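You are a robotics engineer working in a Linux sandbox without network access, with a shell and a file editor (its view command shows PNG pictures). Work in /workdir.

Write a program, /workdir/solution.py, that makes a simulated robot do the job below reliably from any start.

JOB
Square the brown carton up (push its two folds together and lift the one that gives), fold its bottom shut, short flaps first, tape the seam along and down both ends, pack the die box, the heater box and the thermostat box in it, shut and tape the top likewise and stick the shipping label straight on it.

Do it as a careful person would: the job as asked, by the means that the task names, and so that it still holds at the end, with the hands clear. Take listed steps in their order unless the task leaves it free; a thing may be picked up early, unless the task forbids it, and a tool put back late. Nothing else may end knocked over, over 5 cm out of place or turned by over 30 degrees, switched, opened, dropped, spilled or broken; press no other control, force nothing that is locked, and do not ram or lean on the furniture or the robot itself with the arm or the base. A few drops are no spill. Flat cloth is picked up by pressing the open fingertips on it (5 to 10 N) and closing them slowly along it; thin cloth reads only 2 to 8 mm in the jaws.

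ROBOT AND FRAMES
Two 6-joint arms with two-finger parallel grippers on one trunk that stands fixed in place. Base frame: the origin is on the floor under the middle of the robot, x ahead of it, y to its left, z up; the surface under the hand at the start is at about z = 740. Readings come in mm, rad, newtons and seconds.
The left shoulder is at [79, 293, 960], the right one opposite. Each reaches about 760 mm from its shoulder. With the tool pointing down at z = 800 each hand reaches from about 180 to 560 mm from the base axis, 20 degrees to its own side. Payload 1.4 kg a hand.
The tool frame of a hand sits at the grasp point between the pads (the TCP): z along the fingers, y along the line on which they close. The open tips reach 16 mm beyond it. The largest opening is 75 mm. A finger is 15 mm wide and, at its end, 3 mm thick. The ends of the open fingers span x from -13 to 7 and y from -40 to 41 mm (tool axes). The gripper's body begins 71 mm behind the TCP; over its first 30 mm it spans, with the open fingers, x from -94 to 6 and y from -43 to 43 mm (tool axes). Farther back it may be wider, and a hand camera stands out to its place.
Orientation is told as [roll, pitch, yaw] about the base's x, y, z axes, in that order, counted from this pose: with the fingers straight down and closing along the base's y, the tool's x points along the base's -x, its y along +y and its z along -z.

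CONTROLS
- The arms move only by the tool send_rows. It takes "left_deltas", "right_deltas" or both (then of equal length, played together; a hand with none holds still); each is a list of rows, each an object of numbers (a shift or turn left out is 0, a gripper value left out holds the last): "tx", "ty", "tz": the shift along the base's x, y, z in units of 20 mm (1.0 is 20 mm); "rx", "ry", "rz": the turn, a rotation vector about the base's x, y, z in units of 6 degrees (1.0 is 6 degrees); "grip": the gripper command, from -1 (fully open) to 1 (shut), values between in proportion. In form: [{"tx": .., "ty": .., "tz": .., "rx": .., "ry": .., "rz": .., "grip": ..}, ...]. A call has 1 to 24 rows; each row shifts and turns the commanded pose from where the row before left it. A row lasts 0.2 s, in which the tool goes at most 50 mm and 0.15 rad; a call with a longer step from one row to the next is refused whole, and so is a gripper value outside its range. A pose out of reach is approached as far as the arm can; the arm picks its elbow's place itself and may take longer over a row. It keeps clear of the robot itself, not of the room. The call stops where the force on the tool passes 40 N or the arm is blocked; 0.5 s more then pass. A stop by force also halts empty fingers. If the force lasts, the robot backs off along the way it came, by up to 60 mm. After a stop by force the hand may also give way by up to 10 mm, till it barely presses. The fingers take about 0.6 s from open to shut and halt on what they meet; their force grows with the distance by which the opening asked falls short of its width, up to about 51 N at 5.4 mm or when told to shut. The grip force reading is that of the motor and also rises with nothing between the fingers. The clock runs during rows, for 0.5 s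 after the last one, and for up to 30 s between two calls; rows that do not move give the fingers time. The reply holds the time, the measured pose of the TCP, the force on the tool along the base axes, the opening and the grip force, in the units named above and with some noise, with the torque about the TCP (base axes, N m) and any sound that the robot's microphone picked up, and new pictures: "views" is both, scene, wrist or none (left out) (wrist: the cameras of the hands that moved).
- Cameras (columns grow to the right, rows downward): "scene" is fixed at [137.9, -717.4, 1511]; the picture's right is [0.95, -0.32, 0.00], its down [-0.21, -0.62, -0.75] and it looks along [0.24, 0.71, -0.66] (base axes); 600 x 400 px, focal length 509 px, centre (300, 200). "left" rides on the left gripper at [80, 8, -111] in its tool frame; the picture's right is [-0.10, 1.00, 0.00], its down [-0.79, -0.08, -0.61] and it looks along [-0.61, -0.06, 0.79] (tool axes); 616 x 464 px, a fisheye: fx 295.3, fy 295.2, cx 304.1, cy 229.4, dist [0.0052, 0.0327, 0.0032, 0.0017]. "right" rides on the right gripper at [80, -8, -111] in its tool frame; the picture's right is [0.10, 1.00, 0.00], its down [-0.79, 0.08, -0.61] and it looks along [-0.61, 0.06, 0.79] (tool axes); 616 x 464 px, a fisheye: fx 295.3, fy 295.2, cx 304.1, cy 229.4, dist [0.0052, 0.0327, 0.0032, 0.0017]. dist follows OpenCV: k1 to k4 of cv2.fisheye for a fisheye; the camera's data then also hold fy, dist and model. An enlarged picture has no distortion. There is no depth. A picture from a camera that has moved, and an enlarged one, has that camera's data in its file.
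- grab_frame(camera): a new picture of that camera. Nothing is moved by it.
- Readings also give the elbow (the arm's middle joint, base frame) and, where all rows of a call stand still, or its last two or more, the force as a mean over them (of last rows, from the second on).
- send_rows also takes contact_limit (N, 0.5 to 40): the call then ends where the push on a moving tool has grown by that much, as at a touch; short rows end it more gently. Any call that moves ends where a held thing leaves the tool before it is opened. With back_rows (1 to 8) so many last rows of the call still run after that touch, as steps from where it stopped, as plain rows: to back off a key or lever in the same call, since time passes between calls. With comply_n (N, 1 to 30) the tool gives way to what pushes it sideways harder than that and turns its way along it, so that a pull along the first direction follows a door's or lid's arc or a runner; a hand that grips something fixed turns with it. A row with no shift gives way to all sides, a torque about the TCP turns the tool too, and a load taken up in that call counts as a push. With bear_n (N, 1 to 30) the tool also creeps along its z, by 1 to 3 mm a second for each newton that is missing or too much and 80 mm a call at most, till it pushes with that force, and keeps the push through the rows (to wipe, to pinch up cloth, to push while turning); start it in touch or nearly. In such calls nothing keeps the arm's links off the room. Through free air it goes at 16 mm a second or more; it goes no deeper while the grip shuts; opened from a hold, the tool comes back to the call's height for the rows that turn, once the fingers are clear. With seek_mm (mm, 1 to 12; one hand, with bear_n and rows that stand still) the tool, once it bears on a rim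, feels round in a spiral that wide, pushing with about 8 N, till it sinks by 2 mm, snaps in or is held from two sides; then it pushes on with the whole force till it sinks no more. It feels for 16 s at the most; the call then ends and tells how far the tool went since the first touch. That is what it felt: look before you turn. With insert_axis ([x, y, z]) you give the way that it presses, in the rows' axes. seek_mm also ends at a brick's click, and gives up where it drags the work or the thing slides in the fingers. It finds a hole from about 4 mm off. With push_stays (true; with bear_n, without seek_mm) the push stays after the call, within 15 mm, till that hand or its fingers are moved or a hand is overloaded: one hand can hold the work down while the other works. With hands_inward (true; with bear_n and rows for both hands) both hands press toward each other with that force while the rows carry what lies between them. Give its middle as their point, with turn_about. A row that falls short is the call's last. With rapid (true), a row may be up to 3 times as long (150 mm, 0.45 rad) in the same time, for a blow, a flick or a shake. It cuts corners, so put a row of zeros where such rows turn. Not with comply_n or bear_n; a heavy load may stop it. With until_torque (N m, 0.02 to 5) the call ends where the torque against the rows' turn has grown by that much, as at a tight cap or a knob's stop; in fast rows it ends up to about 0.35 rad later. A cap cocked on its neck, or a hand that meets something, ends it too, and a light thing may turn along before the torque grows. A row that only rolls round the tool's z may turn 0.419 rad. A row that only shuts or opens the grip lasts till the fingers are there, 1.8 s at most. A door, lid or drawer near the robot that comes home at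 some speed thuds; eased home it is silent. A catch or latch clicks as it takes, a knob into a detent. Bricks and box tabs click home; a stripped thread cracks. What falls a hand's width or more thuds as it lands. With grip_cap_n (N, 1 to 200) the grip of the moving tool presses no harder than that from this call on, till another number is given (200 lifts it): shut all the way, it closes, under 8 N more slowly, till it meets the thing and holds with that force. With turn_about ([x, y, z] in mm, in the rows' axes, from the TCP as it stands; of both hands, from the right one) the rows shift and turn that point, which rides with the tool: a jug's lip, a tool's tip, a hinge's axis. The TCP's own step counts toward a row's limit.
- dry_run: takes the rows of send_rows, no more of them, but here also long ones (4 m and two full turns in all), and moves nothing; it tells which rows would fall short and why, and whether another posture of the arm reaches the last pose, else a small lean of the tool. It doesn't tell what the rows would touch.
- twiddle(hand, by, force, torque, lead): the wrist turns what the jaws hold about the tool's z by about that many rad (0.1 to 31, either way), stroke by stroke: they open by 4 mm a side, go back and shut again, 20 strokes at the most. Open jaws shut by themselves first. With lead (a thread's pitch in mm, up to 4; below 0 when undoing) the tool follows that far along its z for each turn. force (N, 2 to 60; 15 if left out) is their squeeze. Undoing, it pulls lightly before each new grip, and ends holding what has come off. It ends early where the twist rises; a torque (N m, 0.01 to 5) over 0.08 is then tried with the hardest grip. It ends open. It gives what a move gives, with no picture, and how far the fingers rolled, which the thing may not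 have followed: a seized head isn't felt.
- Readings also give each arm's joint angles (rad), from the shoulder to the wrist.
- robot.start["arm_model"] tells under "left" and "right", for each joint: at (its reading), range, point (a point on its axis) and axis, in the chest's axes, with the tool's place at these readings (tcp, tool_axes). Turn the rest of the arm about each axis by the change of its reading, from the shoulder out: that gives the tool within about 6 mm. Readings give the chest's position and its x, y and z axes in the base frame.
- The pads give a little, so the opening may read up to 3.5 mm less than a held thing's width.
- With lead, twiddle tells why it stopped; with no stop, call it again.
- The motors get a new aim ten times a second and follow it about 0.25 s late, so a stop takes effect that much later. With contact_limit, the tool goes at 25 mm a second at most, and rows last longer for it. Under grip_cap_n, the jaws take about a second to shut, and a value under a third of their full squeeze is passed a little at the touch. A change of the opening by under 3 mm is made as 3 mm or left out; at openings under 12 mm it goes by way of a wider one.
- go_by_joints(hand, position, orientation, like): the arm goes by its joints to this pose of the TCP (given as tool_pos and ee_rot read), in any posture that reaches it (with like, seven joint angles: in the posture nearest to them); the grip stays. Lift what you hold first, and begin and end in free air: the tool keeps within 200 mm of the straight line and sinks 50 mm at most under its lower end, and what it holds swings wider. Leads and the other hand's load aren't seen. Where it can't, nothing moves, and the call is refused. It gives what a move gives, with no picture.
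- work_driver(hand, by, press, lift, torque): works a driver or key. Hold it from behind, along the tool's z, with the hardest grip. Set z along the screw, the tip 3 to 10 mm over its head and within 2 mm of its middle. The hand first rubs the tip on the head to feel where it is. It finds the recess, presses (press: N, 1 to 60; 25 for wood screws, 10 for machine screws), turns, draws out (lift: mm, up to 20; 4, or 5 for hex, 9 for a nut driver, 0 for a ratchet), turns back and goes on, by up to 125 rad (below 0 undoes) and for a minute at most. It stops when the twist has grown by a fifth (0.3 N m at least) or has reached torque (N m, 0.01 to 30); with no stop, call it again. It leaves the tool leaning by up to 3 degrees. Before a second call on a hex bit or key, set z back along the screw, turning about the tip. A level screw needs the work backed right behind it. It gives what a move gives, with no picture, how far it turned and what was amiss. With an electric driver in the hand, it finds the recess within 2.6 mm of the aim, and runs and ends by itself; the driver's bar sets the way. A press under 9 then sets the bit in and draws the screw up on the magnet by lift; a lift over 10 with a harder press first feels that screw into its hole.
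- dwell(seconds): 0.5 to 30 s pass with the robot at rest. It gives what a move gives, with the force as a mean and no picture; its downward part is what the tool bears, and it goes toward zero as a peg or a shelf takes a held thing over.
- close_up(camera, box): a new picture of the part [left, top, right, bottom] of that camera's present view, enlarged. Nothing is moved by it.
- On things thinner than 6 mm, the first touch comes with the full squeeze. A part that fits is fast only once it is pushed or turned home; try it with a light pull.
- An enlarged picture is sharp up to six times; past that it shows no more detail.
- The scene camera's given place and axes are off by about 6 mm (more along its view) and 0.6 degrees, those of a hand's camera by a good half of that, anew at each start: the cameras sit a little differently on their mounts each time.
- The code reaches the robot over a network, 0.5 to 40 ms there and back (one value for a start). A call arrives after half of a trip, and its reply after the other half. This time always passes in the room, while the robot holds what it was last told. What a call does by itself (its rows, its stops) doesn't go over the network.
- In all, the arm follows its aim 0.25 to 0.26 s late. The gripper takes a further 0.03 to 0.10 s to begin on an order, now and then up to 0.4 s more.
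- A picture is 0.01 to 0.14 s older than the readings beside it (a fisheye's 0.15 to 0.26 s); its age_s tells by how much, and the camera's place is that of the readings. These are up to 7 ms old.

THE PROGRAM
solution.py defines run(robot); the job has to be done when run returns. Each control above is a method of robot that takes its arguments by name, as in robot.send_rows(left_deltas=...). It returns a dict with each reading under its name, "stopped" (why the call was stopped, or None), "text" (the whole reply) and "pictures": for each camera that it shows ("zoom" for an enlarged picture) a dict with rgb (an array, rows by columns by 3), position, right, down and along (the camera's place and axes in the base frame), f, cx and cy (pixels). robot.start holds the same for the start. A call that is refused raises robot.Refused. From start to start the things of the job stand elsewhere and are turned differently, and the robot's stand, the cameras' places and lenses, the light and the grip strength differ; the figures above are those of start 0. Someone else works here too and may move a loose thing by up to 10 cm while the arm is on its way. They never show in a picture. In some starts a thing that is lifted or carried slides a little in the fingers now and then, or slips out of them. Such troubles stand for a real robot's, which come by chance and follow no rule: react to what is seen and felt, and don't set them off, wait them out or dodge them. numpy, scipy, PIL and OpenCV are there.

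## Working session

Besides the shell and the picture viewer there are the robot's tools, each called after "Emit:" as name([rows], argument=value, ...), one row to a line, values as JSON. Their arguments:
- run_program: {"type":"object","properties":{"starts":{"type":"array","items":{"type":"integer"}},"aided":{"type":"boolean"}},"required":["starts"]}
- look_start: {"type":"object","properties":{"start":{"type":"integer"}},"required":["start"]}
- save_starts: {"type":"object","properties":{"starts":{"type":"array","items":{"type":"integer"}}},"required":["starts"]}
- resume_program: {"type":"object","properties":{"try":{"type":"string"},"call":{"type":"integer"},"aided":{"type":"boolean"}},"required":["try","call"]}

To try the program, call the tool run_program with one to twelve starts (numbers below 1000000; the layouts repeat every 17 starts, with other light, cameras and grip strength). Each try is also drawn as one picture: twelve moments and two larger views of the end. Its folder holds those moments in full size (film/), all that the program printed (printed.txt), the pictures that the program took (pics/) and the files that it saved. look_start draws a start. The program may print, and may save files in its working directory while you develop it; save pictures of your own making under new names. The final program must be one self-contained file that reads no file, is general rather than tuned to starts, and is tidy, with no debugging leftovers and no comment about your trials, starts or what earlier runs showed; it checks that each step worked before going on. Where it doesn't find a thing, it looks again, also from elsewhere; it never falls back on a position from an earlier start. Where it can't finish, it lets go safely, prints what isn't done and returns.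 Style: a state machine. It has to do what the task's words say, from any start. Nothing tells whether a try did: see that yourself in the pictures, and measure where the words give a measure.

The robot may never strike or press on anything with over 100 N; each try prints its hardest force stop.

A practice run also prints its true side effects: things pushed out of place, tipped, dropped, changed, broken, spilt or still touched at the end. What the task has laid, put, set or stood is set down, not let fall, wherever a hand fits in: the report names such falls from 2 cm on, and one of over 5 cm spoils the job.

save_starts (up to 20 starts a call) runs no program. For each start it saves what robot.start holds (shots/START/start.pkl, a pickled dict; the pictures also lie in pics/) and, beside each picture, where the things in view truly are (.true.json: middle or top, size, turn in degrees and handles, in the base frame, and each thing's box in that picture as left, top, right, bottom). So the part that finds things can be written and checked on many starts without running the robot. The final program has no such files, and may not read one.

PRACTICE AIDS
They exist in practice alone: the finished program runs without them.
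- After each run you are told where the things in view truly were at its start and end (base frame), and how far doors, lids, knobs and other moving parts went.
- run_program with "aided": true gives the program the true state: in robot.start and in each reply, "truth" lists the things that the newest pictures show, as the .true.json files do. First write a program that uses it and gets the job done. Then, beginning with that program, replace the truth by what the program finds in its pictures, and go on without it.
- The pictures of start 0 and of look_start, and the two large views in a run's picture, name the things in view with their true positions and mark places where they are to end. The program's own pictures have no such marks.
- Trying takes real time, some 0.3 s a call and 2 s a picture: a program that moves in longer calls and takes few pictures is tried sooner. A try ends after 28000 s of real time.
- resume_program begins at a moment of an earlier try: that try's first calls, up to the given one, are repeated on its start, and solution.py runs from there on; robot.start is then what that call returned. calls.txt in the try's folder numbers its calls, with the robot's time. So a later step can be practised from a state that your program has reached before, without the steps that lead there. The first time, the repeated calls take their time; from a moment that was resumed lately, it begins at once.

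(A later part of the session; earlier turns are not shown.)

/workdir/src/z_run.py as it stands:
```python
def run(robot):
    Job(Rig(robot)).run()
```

View /workdir/runs/061_start7/film.png

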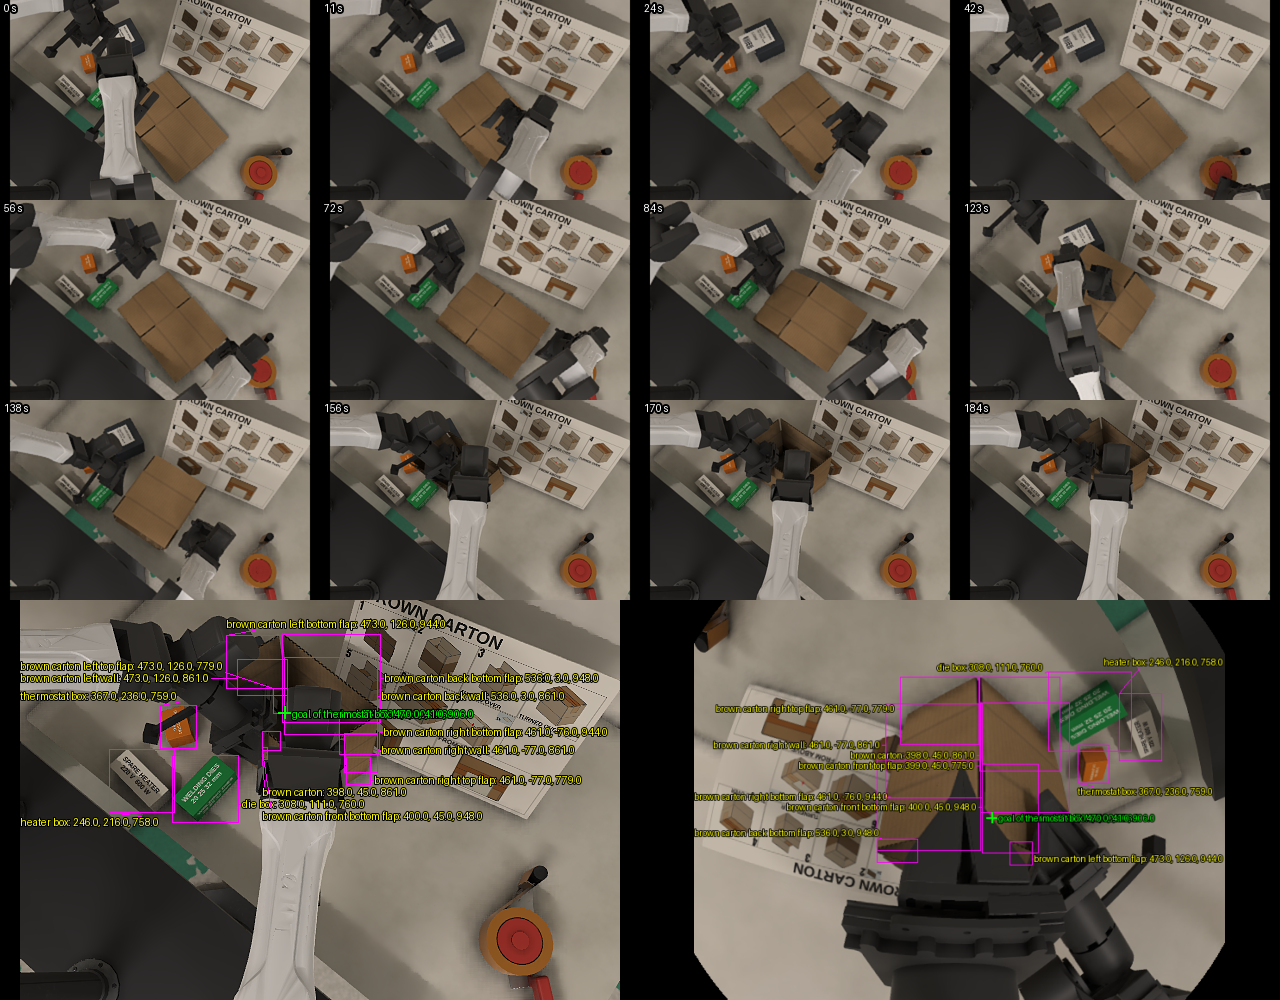

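```bash
cd /workdir && ls -la . src tools dev runs | head -150 && wc -l src/*.py
```

```text
.:
total 140
drwxr-xr-x 10 agent agent  4096 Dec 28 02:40 .
drwxr-xr-x 22 root  root   4096 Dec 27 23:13 ..
drwxr-xr-x  2 agent agent  4096 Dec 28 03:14 __pycache__
drwxr-xr-x  2 agent agent  4096 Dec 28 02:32 dev
-rwxr-xr-x  1 agent agent   430 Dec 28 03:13 mk.sh
drwxr-xr-x  2 agent agent  4096 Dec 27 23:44 pics
drwxr-xr-x 86 agent agent  4096 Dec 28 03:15 runs
drwxr-xr-x 19 agent agent  4096 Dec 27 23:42 shots
-rw-r--r--  1 agent agent 82149 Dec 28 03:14 solution.py
drwxr-xr-x  2 agent agent  4096 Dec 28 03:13 src
drwxr-xr-x  3 agent agent  4096 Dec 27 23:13 start0
drwxr-xr-x  2 agent agent  4096 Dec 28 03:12 tools

dev:
total 200
drwxr-xr-x  2 agent agent  4096 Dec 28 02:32 .
drwxr-xr-x 10 agent agent  4096 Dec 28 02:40 ..
-rw-r--r--  1 agent agent  1406 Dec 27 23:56 base.py
-rw-r--r--  1 agent agent  1699 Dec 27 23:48 cam.py
-rw-r--r--  1 agent agent  3858 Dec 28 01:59 dbg.py
-rw-r--r--  1 agent agent  1200 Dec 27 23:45 e1.py
-rw-r--r--  1 agent agent  4212 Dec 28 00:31 e10.py
-rw-r--r--  1 agent agent  1927 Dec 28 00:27 e11.py
-rw-r--r--  1 agent agent   903 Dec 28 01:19 e12.py
-rw-r--r--  1 agent agent   903 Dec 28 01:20 e12_stood.py
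-rw-r--r--  1 agent agent  1193 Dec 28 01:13 e13.py
-rw-r--r--  1 agent agent   663 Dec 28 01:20 e14.py
-rw-r--r--  1 agent agent   991 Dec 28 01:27 e15.py
-rw-r--r--  1 agent agent   936 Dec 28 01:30 e16.py
-rw-r--r--  1 agent agent   889 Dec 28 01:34 e17.py
-rw-r--r--  1 agent agent  1108 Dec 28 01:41 e18.py
-rw-r--r--  1 agent agent  2718 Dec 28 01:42 e19.py
-rw-r--r--  1 agent agent   658 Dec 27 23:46 e2.py
-rw-r--r--  1 agent agent  1593 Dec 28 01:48 e20.py
-rw-r--r--  1 agent agent   862 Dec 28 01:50 e21.py
-rw-r--r--  1 agent agent   952 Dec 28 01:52 e22.py
-rw-r--r--  1 agent agent  1358 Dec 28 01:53 e23.py
-rw-r--r--  1 agent agent  1199 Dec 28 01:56 e24.py
-rw-r--r--  1 agent agent  1793 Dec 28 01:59 e25.py
-rw-r--r--  1 agent agent   533 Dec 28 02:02 e26.py
-rw-r--r--  1 agent agent  2037 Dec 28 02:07 e27.py
-rw-r--r--  1 agent agent  1349 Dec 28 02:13 e28.py
-rw-r--r--  1 agent agent  1224 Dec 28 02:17 e29.py
-rw-r--r--  1 agent agent   601 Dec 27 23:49 e3.py
-rw-r--r--  1 agent agent  2388 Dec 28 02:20 e30.py
-rw-r--r--  1 agent agent  1307 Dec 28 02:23 e31.py
-rw-r--r--  1 agent agent  1177 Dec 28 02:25 e32.py
-rw-r--r--  1 agent agent  1509 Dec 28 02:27 e33.py
-rw-r--r--  1 agent agent  1276 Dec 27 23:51 e4.py
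-rw-r--r--  1 agent agent  1451 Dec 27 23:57 e5.py
-rw-r--r--  1 agent agent  1384 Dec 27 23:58 e6.py
-rw-r--r--  1 agent agent   498 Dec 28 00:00 e7.py
-rw-r--r--  1 agent agent  1592 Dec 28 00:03 e8.py
-rw-r--r--  1 agent agent  1727 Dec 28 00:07 e9.py
-rw-r--r--  1 agent agent 10768 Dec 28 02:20 kin.py
-rw-r--r--  1 agent agent  9083 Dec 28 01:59 kin_old.py
-rw-r--r--  1 agent agent  8724 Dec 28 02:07 lib.py
-rw-r--r--  1 agent agent   603 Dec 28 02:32 t1.py

runs:
total 344
drwxr-xr-x 86 agent agent 4096 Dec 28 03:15 .
drwxr-xr-x 10 agent agent 4096 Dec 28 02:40 ..
drwxr-xr-x  4 agent agent 4096 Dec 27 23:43 002_start9
drwxr-xr-x  4 agent agent 4096 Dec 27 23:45 003_start2
drwxr-xr-x  4 agent agent 4096 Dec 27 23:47 004_start10
drwxr-xr-x  4 agent agent 4096 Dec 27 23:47 005_start13
drwxr-xr-x  4 agent agent 4096 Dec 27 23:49 006_start12
drwxr-xr-x  4 agent agent 4096 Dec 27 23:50 007_start12
drwxr-xr-x  4 agent agent 4096 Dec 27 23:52 008_start12
drwxr-xr-x  4 agent agent 4096 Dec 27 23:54 009_start12
drwxr-xr-x  4 agent agent 4096 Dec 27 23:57 010_start10
drwxr-xr-x  4 agent agent 4096 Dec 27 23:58 011_start2
drwxr-xr-x  4 agent agent 4096 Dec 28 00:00 012_start2
drwxr-xr-x  4 agent agent 4096 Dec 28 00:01 013_start2
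drwxr-xr-x  4 agent agent 4096 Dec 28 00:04 014_start10
drwxr-xr-x  4 agent agent 4096 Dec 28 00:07 015_start10
drwxr-xr-x  4 agent agent 4096 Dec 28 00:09 016_start10
drwxr-xr-x  4 agent agent 4096 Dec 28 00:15 017_start8
drwxr-xr-x  4 agent agent 4096 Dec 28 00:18 018_start8
drwxr-xr-x  4 agent agent 4096 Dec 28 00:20 019_start8
drwxr-xr-x  4 agent agent 4096 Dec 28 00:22 020_start8
drwxr-xr-x  4 agent agent 4096 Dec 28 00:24 021_start8
drwxr-xr-x  4 agent agent 4096 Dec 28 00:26 022_start8
drwxr-xr-x  4 agent agent 4096 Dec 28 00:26 023_start8
drwxr-xr-x  4 agent agent 4096 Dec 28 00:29 024_start7
drwxr-xr-x  4 agent agent 4096 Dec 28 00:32 025_start7
drwxr-xr-x  4 agent agent 4096 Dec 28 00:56 026_start7
drwxr-xr-x  4 agent agent 4096 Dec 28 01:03 027_start7
drwxr-xr-x  4 agent agent 4096 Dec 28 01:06 028_start7
drwxr-xr-x  4 agent agent 4096 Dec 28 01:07 029_start7
drwxr-xr-x  4 agent agent 4096 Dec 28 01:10 030_start7
drwxr-xr-x  4 agent agent 4096 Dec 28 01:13 031_start7
drwxr-xr-x  4 agent agent 4096 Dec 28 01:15 032_start7
drwxr-xr-x  4 agent agent 4096 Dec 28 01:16 033_start7
drwxr-xr-x  4 agent agent 4096 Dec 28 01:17 034_start7
drwxr-xr-x  4 agent agent 4096 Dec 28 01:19 035_start7
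drwxr-xr-x  4 agent agent 4096 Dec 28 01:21 036_start7
drwxr-xr-x  4 agent agent 4096 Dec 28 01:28 037_start7
drwxr-xr-x  4 agent agent 4096 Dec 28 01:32 038_start7
drwxr-xr-x  4 agent agent 4096 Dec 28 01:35 039_start7
drwxr-xr-x  4 agent agent 4096 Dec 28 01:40 040_start7
drwxr-xr-x  4 agent agent 4096 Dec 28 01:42 041_start7
drwxr-xr-x  4 agent agent 4096 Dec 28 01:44 042_start7
drwxr-xr-x  4 agent agent 4096 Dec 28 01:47 043_start7
drwxr-xr-x  4 agent agent 4096 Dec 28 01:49 044_start7
drwxr-xr-x  4 agent agent 4096 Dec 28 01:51 045_start7
drwxr-xr-x  4 agent agent 4096 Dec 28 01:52 046_start7
drwxr-xr-x  4 agent agent 4096 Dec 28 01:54 047_start7
drwxr-xr-x  4 agent agent 4096 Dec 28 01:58 048_start7
drwxr-xr-x  4 agent agent 4096 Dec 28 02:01 049_start7
drwxr-xr-x  4 agent agent 4096 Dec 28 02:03 050_start7
drwxr-xr-x  4 agent agent 4096 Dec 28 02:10 051_start7
drwxr-xr-x  4 agent agent 4096 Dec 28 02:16 052_start7
drwxr-xr-x  4 agent agent 4096 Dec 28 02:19 053_start7
drwxr-xr-x  4 agent agent 4096 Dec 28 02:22 054_start7
drwxr-xr-x  4 agent agent 4096 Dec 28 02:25 055_start7
drwxr-xr-x  4 agent agent 4096 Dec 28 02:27 056_start7
drwxr-xr-x  4 agent agent 4096 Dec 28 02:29 057_start7
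drwxr-xr-x  4 agent agent 4096 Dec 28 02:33 058_start0
drwxr-xr-x  4 agent agent 4096 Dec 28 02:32 058_start1
drwxr-xr-x  4 agent agent 4096 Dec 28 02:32 058_start10
drwxr-xr-x  4 agent agent 4096 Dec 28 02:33 058_start11
drwxr-xr-x  4 agent agent 4096 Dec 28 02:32 058_start2
drwxr-xr-x  4 agent agent 4096 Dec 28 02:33 058_start3
drwxr-xr-x  4 agent agent 4096 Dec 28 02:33 058_start4
drwxr-xr-x  4 agent agent 4096 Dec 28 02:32 058_start5
drwxr-xr-x  4 agent agent 4096 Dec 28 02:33 058_start6
drwxr-xr-x  4 agent agent 4096 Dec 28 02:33 058_start7
drwxr-xr-x  4 agent agent 4096 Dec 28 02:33 058_start8
drwxr-xr-x  4 agent agent 4096 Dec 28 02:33 058_start9
drwxr-xr-x  4 agent agent 4096 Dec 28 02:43 059_start0
drwxr-xr-x  4 agent agent 4096 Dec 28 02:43 059_start11
drwxr-xr-x  4 agent agent 4096 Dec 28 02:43 059_start12
drwxr-xr-x  4 agent agent 4096 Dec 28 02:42 059_start14
drwxr-xr-x  4 agent agent 4096 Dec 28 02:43 059_start15
drwxr-xr-x  4 agent agent 4096 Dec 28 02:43 059_start2
drwxr-xr-x  4 agent agent 4096 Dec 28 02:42 059_start4
drwxr-xr-x  4 agent agent 4096 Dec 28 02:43 059_start9
drwxr-xr-x  4 agent agent 4096 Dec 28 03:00 060_start1
drwxr-xr-x  4 agent agent 4096 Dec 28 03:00 060_start3
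drwxr-xr-x  4 agent agent 4096 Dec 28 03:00 060_start4
drwxr-xr-x  4 agent agent 4096 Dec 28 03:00 060_start5
drwxr-xr-x  4 agent agent 4096 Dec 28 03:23 061_start11
drwxr-xr-x  4 agent agent 4096 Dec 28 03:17 061_start3
drwxr-xr-x  4 agent agent 4096 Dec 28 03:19 061_start4
drwxr-xr-x  4 agent agent 4096 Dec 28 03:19 061_start7
  109 src/a_geo.py
  269 src/b_arm.py
  117 src/c_things.py
  129 src/d_space.py
   84 src/dev.py
  242 src/e_see.py
  189 src/f_sight.py
  204 src/g_skill.py
  231 src/h_job.py
   12 src/survey.py
    2 src/z_run.py
 1588 total
```

```bash
cd /workdir && cat mk.sh && cat src/a_geo.py src/b_arm.py
```

```text
#!/bin/bash
# ./mk.sh [dev|final] ; CK=glob STOP=state X=extra.py
cd /workdir
cat src/[a-y]_*.py > solution.py
if [ "$1" = final ]; then cat src/z_run.py >> solution.py; else
cat src/dev.py >> solution.py
[ -n "$X" ] && cat $X >> solution.py
[ -n "$STOP" ] && echo "STOP='$STOP'" >> solution.py
if [ -n "$CK" ]; then f=$(ls $CK); echo "RESUME = '$(base64 -w0 $f)'" >> solution.py; echo $f; fi
fi
python3 -m py_compile solution.py
import collections
import math

import cv2
import numpy as np
from scipy.spatial.transform import Rotation

EX, EY, EZ = np.eye(3)
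FLAT = np.array([1.0, 1.0, 0.0])
DOWN = np.diag([-1.0, 1.0, -1.0])
HANDS = LEFT, RIGHT = ('left', 'right')
OTHER = {LEFT: RIGHT, RIGHT: LEFT}
TABLE = 740.0
TCP, TIP = np.zeros(3), 16*EZ
TOUCH = np.zeros(3)
CORNERS = np.array([(x, y, z) for x in (-1, 1) for y in (-1, 1) for z in (-1, 1)], float)


class Trouble(Exception):
    """A step did not work."""


def expect(condition, otherwise):
    if not condition:
        raise Trouble(otherwise)


def V(*values):
    return np.array(values, float)


def norm(v):
    return float(np.linalg.norm(v))


def unit(v):
    return v/np.linalg.norm(v, axis=-1, keepdims=True)


def dot(a, b):
    return (a*b).sum(-1)


def cross(a, b):
    return a[..., [1, 2, 0]]*b[..., [2, 0, 1]] - a[..., [2, 0, 1]]*b[..., [1, 2, 0]]


def sind(a):
    return np.sin(np.radians(a))


def cosd(a):
    return np.cos(np.radians(a))


def tand(a):
    return np.tan(np.radians(a))


def heading(v):
    return math.degrees(math.atan2(v[1], v[0]))


def toward(degrees):
    return V(cosd(degrees), sind(degrees), 0)


def wrap(a, period=360.0):
    return (a + period/2) % period - period/2


def exp_rot(v):
    return cv2.Rodrigues(np.asarray(v, float))[0]


def log_rot(R):
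    return Rotation.from_matrix(R).as_rotvec()


def rot(axis, degrees):
    return exp_rot(unit(axis)*math.radians(degrees))


def rz(degrees):
    return rot(EZ, degrees)


def frame(z, y=None, x=None):
    """Tool axes from the fingers' direction and a wish for the y or the x axis."""
    z = unit(z)
    x = unit(cross(y, z) if y is not None else x - z*(x @ z))
    return np.column_stack([x, cross(z, x), z])


def on_table(p):
    return V(p[0], p[1], TABLE)


# ---------------------------------------------------------------- the arms

def grid(*axes):
    """All combinations of these values, one in each row."""
    return np.stack(np.meshgrid(*axes, indexing='ij'), -1).reshape(-1, len(axes)).astype(float)


def turns(degrees):
    return Rotation.from_rotvec(np.outer(np.radians(degrees), EZ)).as_matrix()


class Arm:
    """Kinematics of one arm, and what it takes to make its soft joints arrive.

    Joint angles are those of the motors; the true arm differs from them by offset, and is shifted as a whole."""
    UPPER, FORE, CRANK, WRIST, HAND = 264.0, math.hypot(245, 60), math.atan2(60, 245), 74.0, V(44, 0, 166.35)
    STIFFNESS = V(80, 80, 80, 10, 10, 10)
    FRICTION = V(6, 21, 19, 21, 17, 17)*1e-3
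    TIPS, FINGERS, LINKS = 8, 36, 12

    def __init__(self, hand, start):
        self.side = 1 if hand == LEFT else -1
        self.base = V(*start['chest position']) + V(60, 300*self.side, 0)
        self.low, self.high = np.delete(start['arm_model'][hand]['range'], 2, axis=0).T
        self.offset, self.shift = np.zeros(6), np.zeros(3)
        self.load, self.held, self.gap = None, np.zeros((0, 4)), 75.0
        self.sag, self.drag = np.zeros(6), self.FRICTION.copy()
        self.doubt = np.array([np.diag([10e-3, 0.3*f])**2 for f in self.FRICTION])

    def rest(self, q):
        """Takes this posture as both wanted and commanded."""
        self.q = self.believed = self.seen = self.command = q
        self.lean, self.effort, self.trim = np.zeros((3, 6))

    def plane(self, azimuth):
        c, s = np.cos(azimuth)[..., None], np.sin(azimuth)[..., None]
        return c*EX + s*EY, c*EY - s*EX

    def chain(self, q):
        """Shoulder, elbow, knuckle, wrist and TCP, the tool's axes and the six joint axes."""
        q = (q + self.offset)[..., None]
        out, left = self.plane(-self.side*q[..., 0, 0])

        def link(angle):
            return np.sin(angle)*out + np.cos(angle)*EZ
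        pitch = q[..., 1:4, :].sum(-2)
        shoulder = self.base + self.shift + 20*out
        elbow = shoulder + self.UPPER*link(q[..., 1, :])
        knuckle = elbow + self.FORE*link(q[..., 1, :] + q[..., 2, :] - self.CRANK)
        wrist = knuckle + self.WRIST*link(pitch)
        back = link(pitch + math.pi/2)
        z = np.sin(q[..., 4, :])*link(pitch) - self.side*np.cos(q[..., 4, :])*left
        x = np.cos(q[..., 5, :])*back - self.side*np.sin(q[..., 5, :])*cross(z, back)
        tcp = wrist + self.HAND[0]*x + self.HAND[2]*z
        axes = [-self.side*EZ + 0*z, left, left, left, -self.side*back, -self.side*z]
        return np.stack([shoulder, elbow, knuckle, wrist, tcp], -2), np.stack([x, cross(z, x), z], -1), np.stack(axes, -2)

    def pose(self, q):
        points, R, _ = self.chain(q)
        return points[..., 4, :], R

    def solve(self, p, R):
        """Joint angles for poses of the TCP, and by how many degrees they are within reach."""
        x, z = R[..., 0], R[..., 2]
        wrist = p - R @ self.HAND - self.base - self.shift
        azimuth = np.arctan2(wrist[..., 1], wrist[..., 0])
        out, left = self.plane(azimuth)
        pitch = (np.arctan2(dot(z, out), z[..., 2]) + 1) % (2*math.pi) - 1
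        back = np.cos(pitch)[..., None]*out - np.sin(pitch)[..., None]*EZ
        a, b = dot(wrist, out) - 20 - self.WRIST*np.sin(pitch), wrist[..., 2] - self.WRIST*np.cos(pitch)
        bend = np.arccos(np.clip((a*a + b*b - self.UPPER**2 - self.FORE**2)/(2*self.UPPER*self.FORE), -1, 1))
        lift = np.arctan2(a, b) - np.arctan2(self.FORE*np.sin(bend), self.UPPER + self.FORE*np.cos(bend))
        q = np.stack([-self.side*azimuth, lift, bend + self.CRANK, pitch - lift - bend - self.CRANK,
                      np.arccos(np.clip(-self.side*dot(z, left), -1, 1)),
                      -self.side*np.arctan2(dot(cross(back, x), z), dot(back, x))], -1) - self.offset
        return q, self.margin(q) - np.maximum(0, np.hypot(a, b) - self.UPPER - self.FORE)

    def margin(self, q):
        """Degrees to the joints' ends, to the stretched elbow and to the wrist over the shoulder."""
        lift, bend, pitch = q[..., 1], q[..., 2] - self.CRANK, q[..., 1:4].sum(-1)
        reach = 20 + self.UPPER*np.sin(lift) + self.FORE*np.sin(lift + bend) + self.WRIST*np.sin(pitch)
        ends = np.degrees(np.minimum(q - self.low, self.high - q).min(-1))
        return np.minimum(np.minimum(ends, np.degrees(bend) - 15), (reach - 90)/3)

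    def levers(self, q, point):
        """How a point of the tool moves with each joint."""
        points, R, axes = self.chain(q)
        return cross(axes, points[4] + R @ point - np.vstack([self.base, points[[0, 1, 2, 3, 3]]]))

    def windup(self, q, force, point):
        """How far the joints must be wound up to bear the load and exert this force at a point of the tool."""
        torque = self.levers(q, point) @ force
        if self.load is not None:
            torque = torque + self.load[0]*self.levers(q, self.load[1])[:, 2]
        return torque/1000/self.STIFFNESS

    def aim(self, q, effort):
        """The posture to command so that the joints come to q."""
        self.lean = np.clip(self.lean + (q - self.believed)/0.004, -1, 1)
        self.q = self.believed = q
        self.effort = effort
        self.command = np.clip(q + self.sag + self.lean*self.drag + effort, self.low + 0.01, self.high - 0.01)
        self.command[2] = max(self.command[2], self.CRANK + 0.1)
        return self.command

    def observe(self, q):
        """In free air: learns each joint's sag and friction (a Kalman filter) from where it came to rest."""
        moved, wound = q - self.seen, self.command - q - self.effort
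        for j in range(6):
            P = self.doubt[j] + np.diag([2e-3 + 0.01*min(1.0, norm(moved)), 3e-4])**2
            if abs(self.lean[j]) > 0.95 and moved[j]*self.lean[j] > 0.006:
                H = V(1, np.sign(self.lean[j]))
                gain = P @ H/(H @ P @ H + 4e-3**2)
                step = gain*np.clip(wound[j] - self.sag[j] - H[1]*self.drag[j], -0.04, 0.04)
                self.sag[j] += step[0]
                self.drag[j] = np.clip(self.drag[j] + step[1], 0.4*self.FRICTION[j], 2*self.FRICTION[j])
                P = P - np.outer(gain, H @ P)
            self.doubt[j] = P
        self.sag = np.clip(self.sag, wound - 1.2*self.drag, wound + 1.2*self.drag)
        self.lean = np.clip((wound - self.sag)/self.drag, -1, 1)
        self.believed = self.seen = q

    def steer(self, q, normals, point, gain):
        """In touch: winds the joints up against the error that lies across these directions."""
        error = self.q - q
        if len(normals):
            N = self.levers(self.q, point) @ np.array(normals).T
            give = N/self.STIFFNESS[:, None]
            error = error - give @ np.linalg.solve(N.T @ give, N.T @ error)
        self.trim = self.trim + gain*error

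    def spheres(self, q, gap=None):
        """Centres and radii of balls that cover the arm, the hand and what it holds; the fingertips come first."""
        half = (self.gap if gap is None else gap)/2
        fingers = [(x, s*(half + r - 1), z, r) for z, xs, r in (
            (12, (-3, 2), 4), (-2, (-11, 0), 6), (-18, (-22, -2), 8), (-35, (-38, -21, -4), 10), (-53, (-72, -50, -28, -7), 13))
            for x in xs for s in (-1, 1)]
        body = [(x, y, -84, 14) for x in (-80, -56, -32, -8) for y in (-29, 29)] + [(-80, 0, -84, 14), (-8, 0, -84, 14)]
        rest = [(-44, 0, -115, 31), (-44, 0, -145, 33), (20, 0, -115, 10), (50, 0, -120, 10), (90, 0, -121, 20)]
        local = np.vstack([fingers + body + rest, self.held])
        points, R, axes = self.chain(q)
        shoulder, elbow, knuckle, wrist, tcp = (points[..., k, :] for k in range(5))
        crank = elbow + 60*unit(cross(knuckle - elbow, axes[..., 2, :]))
        links = [wrist, wrist + 45*self.side*axes[..., 4, :], knuckle] + [knuckle + s*(crank - knuckle) for s in (0.25, 0.5, 0.75, 1)]
        links += [elbow + s*(shoulder - elbow) for s in (0, 0.25, 0.5, 0.75, 1)]
        centres = np.concatenate([tcp[..., None, :] + local[:, :3] @ np.swapaxes(R, -1, -2), np.stack(links, -2)], -2)
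        return centres, np.concatenate([local[:, 3], [38, 33, 42, 38, 38, 45, 50, 48, 40, 40, 40, 45]])


class Goal:
    """Where a point of the tool is to go, with the tool's axes and the opening; any push means that it touches."""

    def __init__(self, at=None, R=None, gap=None, push=None, point=TIP, q=None):
        self.at, self.R, self.gap, self.point, self.q = at, R, gap, point, q
        self.touch = push is not None
        self.push = push if self.touch else np.zeros(3)


class Rig:
    """Both arms: turns goals into rows and keeps the readings."""

    def __init__(self, robot):
        self.robot, self.now, self.heard = robot, robot.start, ''
        self.arm, self.nominal = ({h: Arm(h, robot.start) for h in HANDS} for _ in range(2))
        self.sent = {}
        for h in HANDS:
            self.rest(h)

    def rest(self, h):
        self.arm[h].rest(self.joints(h))
        self.sent[h] = self.reading(h)

    def call(self, name, **arguments):
        try:
            reply = getattr(self.robot, name)(**arguments)
        except self.robot.Refused as why:
            raise Trouble(f'the robot refused: {why}') from why
        if 'left_tool_pos' in reply:
            self.now = reply
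        self.heard += ''.join(line for line in reply['text'].split('\n') if line.startswith('heard'))
        return reply

    def reading(self, h):
        return V(*self.now[h + '_tool_pos']), Rotation.from_euler('xyz', self.now[h + '_ee_rot']).as_matrix() @ DOWN

    def joints(self, h):
        return self.nominal[h].solve(*self.reading(h))[0]

    def pose(self, h):
        return self.arm[h].pose(self.joints(h))

    def where(self, h, point=TIP):
        p, R = self.pose(h)
        return p + R @ point

    def wanted(self, h, point=TIP):
        p, R = self.arm[h].pose(self.arm[h].q)
        return p + R @ point, R

    def gap(self, h):
        return self.now[h + '_finger_gap']

    def leg(self, h, goal, speed, turn):
        """Number of rows to a goal, and the joints as a function of the share of the way."""
        arm = self.arm[h]
        q0, (p0, R0) = arm.q, self.wanted(h, goal.point)
        if goal.q is not None:
            p, R = arm.pose(q0 + np.linspace(0, 1, 6)[:, None]*(goal.q - q0))
            way = np.linalg.norm(np.diff(p + R @ goal.point, axis=0), axis=1).max()*5
            swing = max(norm(log_rot(b @ a.T)) for a, b in zip(R, R[1:]))*5
            return max(way/speed, math.degrees(max(swing, np.abs(goal.q - q0).max()/1.5))/turn)/0.2, lambda s: q0 + s*(goal.q - q0)
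        shift = np.zeros(3) if goal.at is None else goal.at - p0
        swing = np.zeros(3) if goal.R is None else log_rot(goal.R @ R0.T)

        def joints(s):
            R = exp_rot(s*swing) @ R0
            q, margin = arm.solve(p0 + s*shift - R @ goal.point, R)
            self.margin = min(self.margin, margin)
            return np.clip(q, arm.low + 0.02, arm.high - 0.02)
        return max(norm(shift)/speed, math.degrees(norm(swing))/turn)/0.2, joints

    def move(self, speed=230, turn=40, hold=0, settle=0, cap=None, **ways):
        """Moves the named hands through their goals, in step; with settle, till they are that near (mm)."""
        ways = {h: w if isinstance(w, list) else [w] for h, w in ways.items() if w}
        rows = {h: [] for h in ways}
        self.margin = 90.0
        last = max(map(len, ways.values())) - 1
        for k in range(last + 1):
            goals = {h: w[min(k, len(w) - 1)] for h, w in ways.items()}
            legs = {h: self.leg(h, g, speed, turn) for h, g in goals.items()}
            length = max(leg[0] for leg in legs.values())
            head, tail = [0.5]*int(k == 0 and length > 1.5), [0.6, 0.25]*(k == last)
            steps = head + [1.0]*max(k < last, math.ceil(length - sum(head + tail) - 0.05)) + tail
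            effort = {h: self.arm[h].effort for h in ways}
            for h, g in goals.items():
                self.arm[h].trim = self.arm[h].trim*g.touch
            for s in np.cumsum(steps)/sum(steps):
                aims = {}
                for h, g in goals.items():
                    arm, q = self.arm[h], legs[h][1](s)
                    wound = (1 - s)*effort[h] + s*(arm.windup(q, g.push, g.point) + arm.trim)
                    aims[h] = self.nominal[h].pose(arm.aim(q, wound))
                self.add_rows(rows, aims, goals)
        self.send({h: r + [{'tx': 0.0}]*hold for h, r in rows.items()}, **({'grip_cap_n': cap} if cap else {}))
        free = [h for h, g in goals.items() if not g.touch]
        for h in goals:
            if h in free:
                self.arm[h].observe(self.joints(h))
            self.arm[h].seen = self.joints(h)
        for _ in range(3*bool(settle)):
            off = {h: Goal(point=goals[h].point) for h in free
                   if norm(self.where(h, goals[h].point) - self.wanted(h, goals[h].point)[0]) > settle}
            if off:
                self.move(**off)

    def steer(self, h, normals=(), point=TIP, gain=0.6):
        self.arm[h].steer(self.joints(h), normals, point, gain)

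    def add_rows(self, rows, aims, goals):
        steps = {h: np.concatenate([(p - self.sent[h][0])/20, np.degrees(log_rot(R @ self.sent[h][1].T))/6])
                 for h, (p, R) in aims.items()}
        parts = math.ceil(max(max(norm(s[:3])/2.48, norm(s[3:])/1.42, 1e-6) for s in steps.values()))
        for h, step in steps.items():
            row = dict(zip(('tx', 'ty', 'tz', 'rx', 'ry', 'rz'), map(float, step/parts)))
            if goals[h].gap is not None:
                row['grip'] = float(np.clip(1 - goals[h].gap/37.5, -1, 1))
            rows[h] += [row]*parts
            self.sent[h] = aims[h]

    def send(self, rows, **options):
        for i in range(0, len(next(iter(rows.values()))), 24):
            reply = self.call('send_rows', **{h + '_deltas': r[i:i + 24] for h, r in rows.items()}, **options)
            for h in HANDS:
                self.arm[h].gap = self.gap(h)
            if reply['stopped'] or 'out of reach' in reply['text']:
                for h in rows:
                    self.rest(h)
                raise Trouble(f"the {' and '.join(rows)} hand was stopped: {reply['stopped'] or 'out of reach'}")
```

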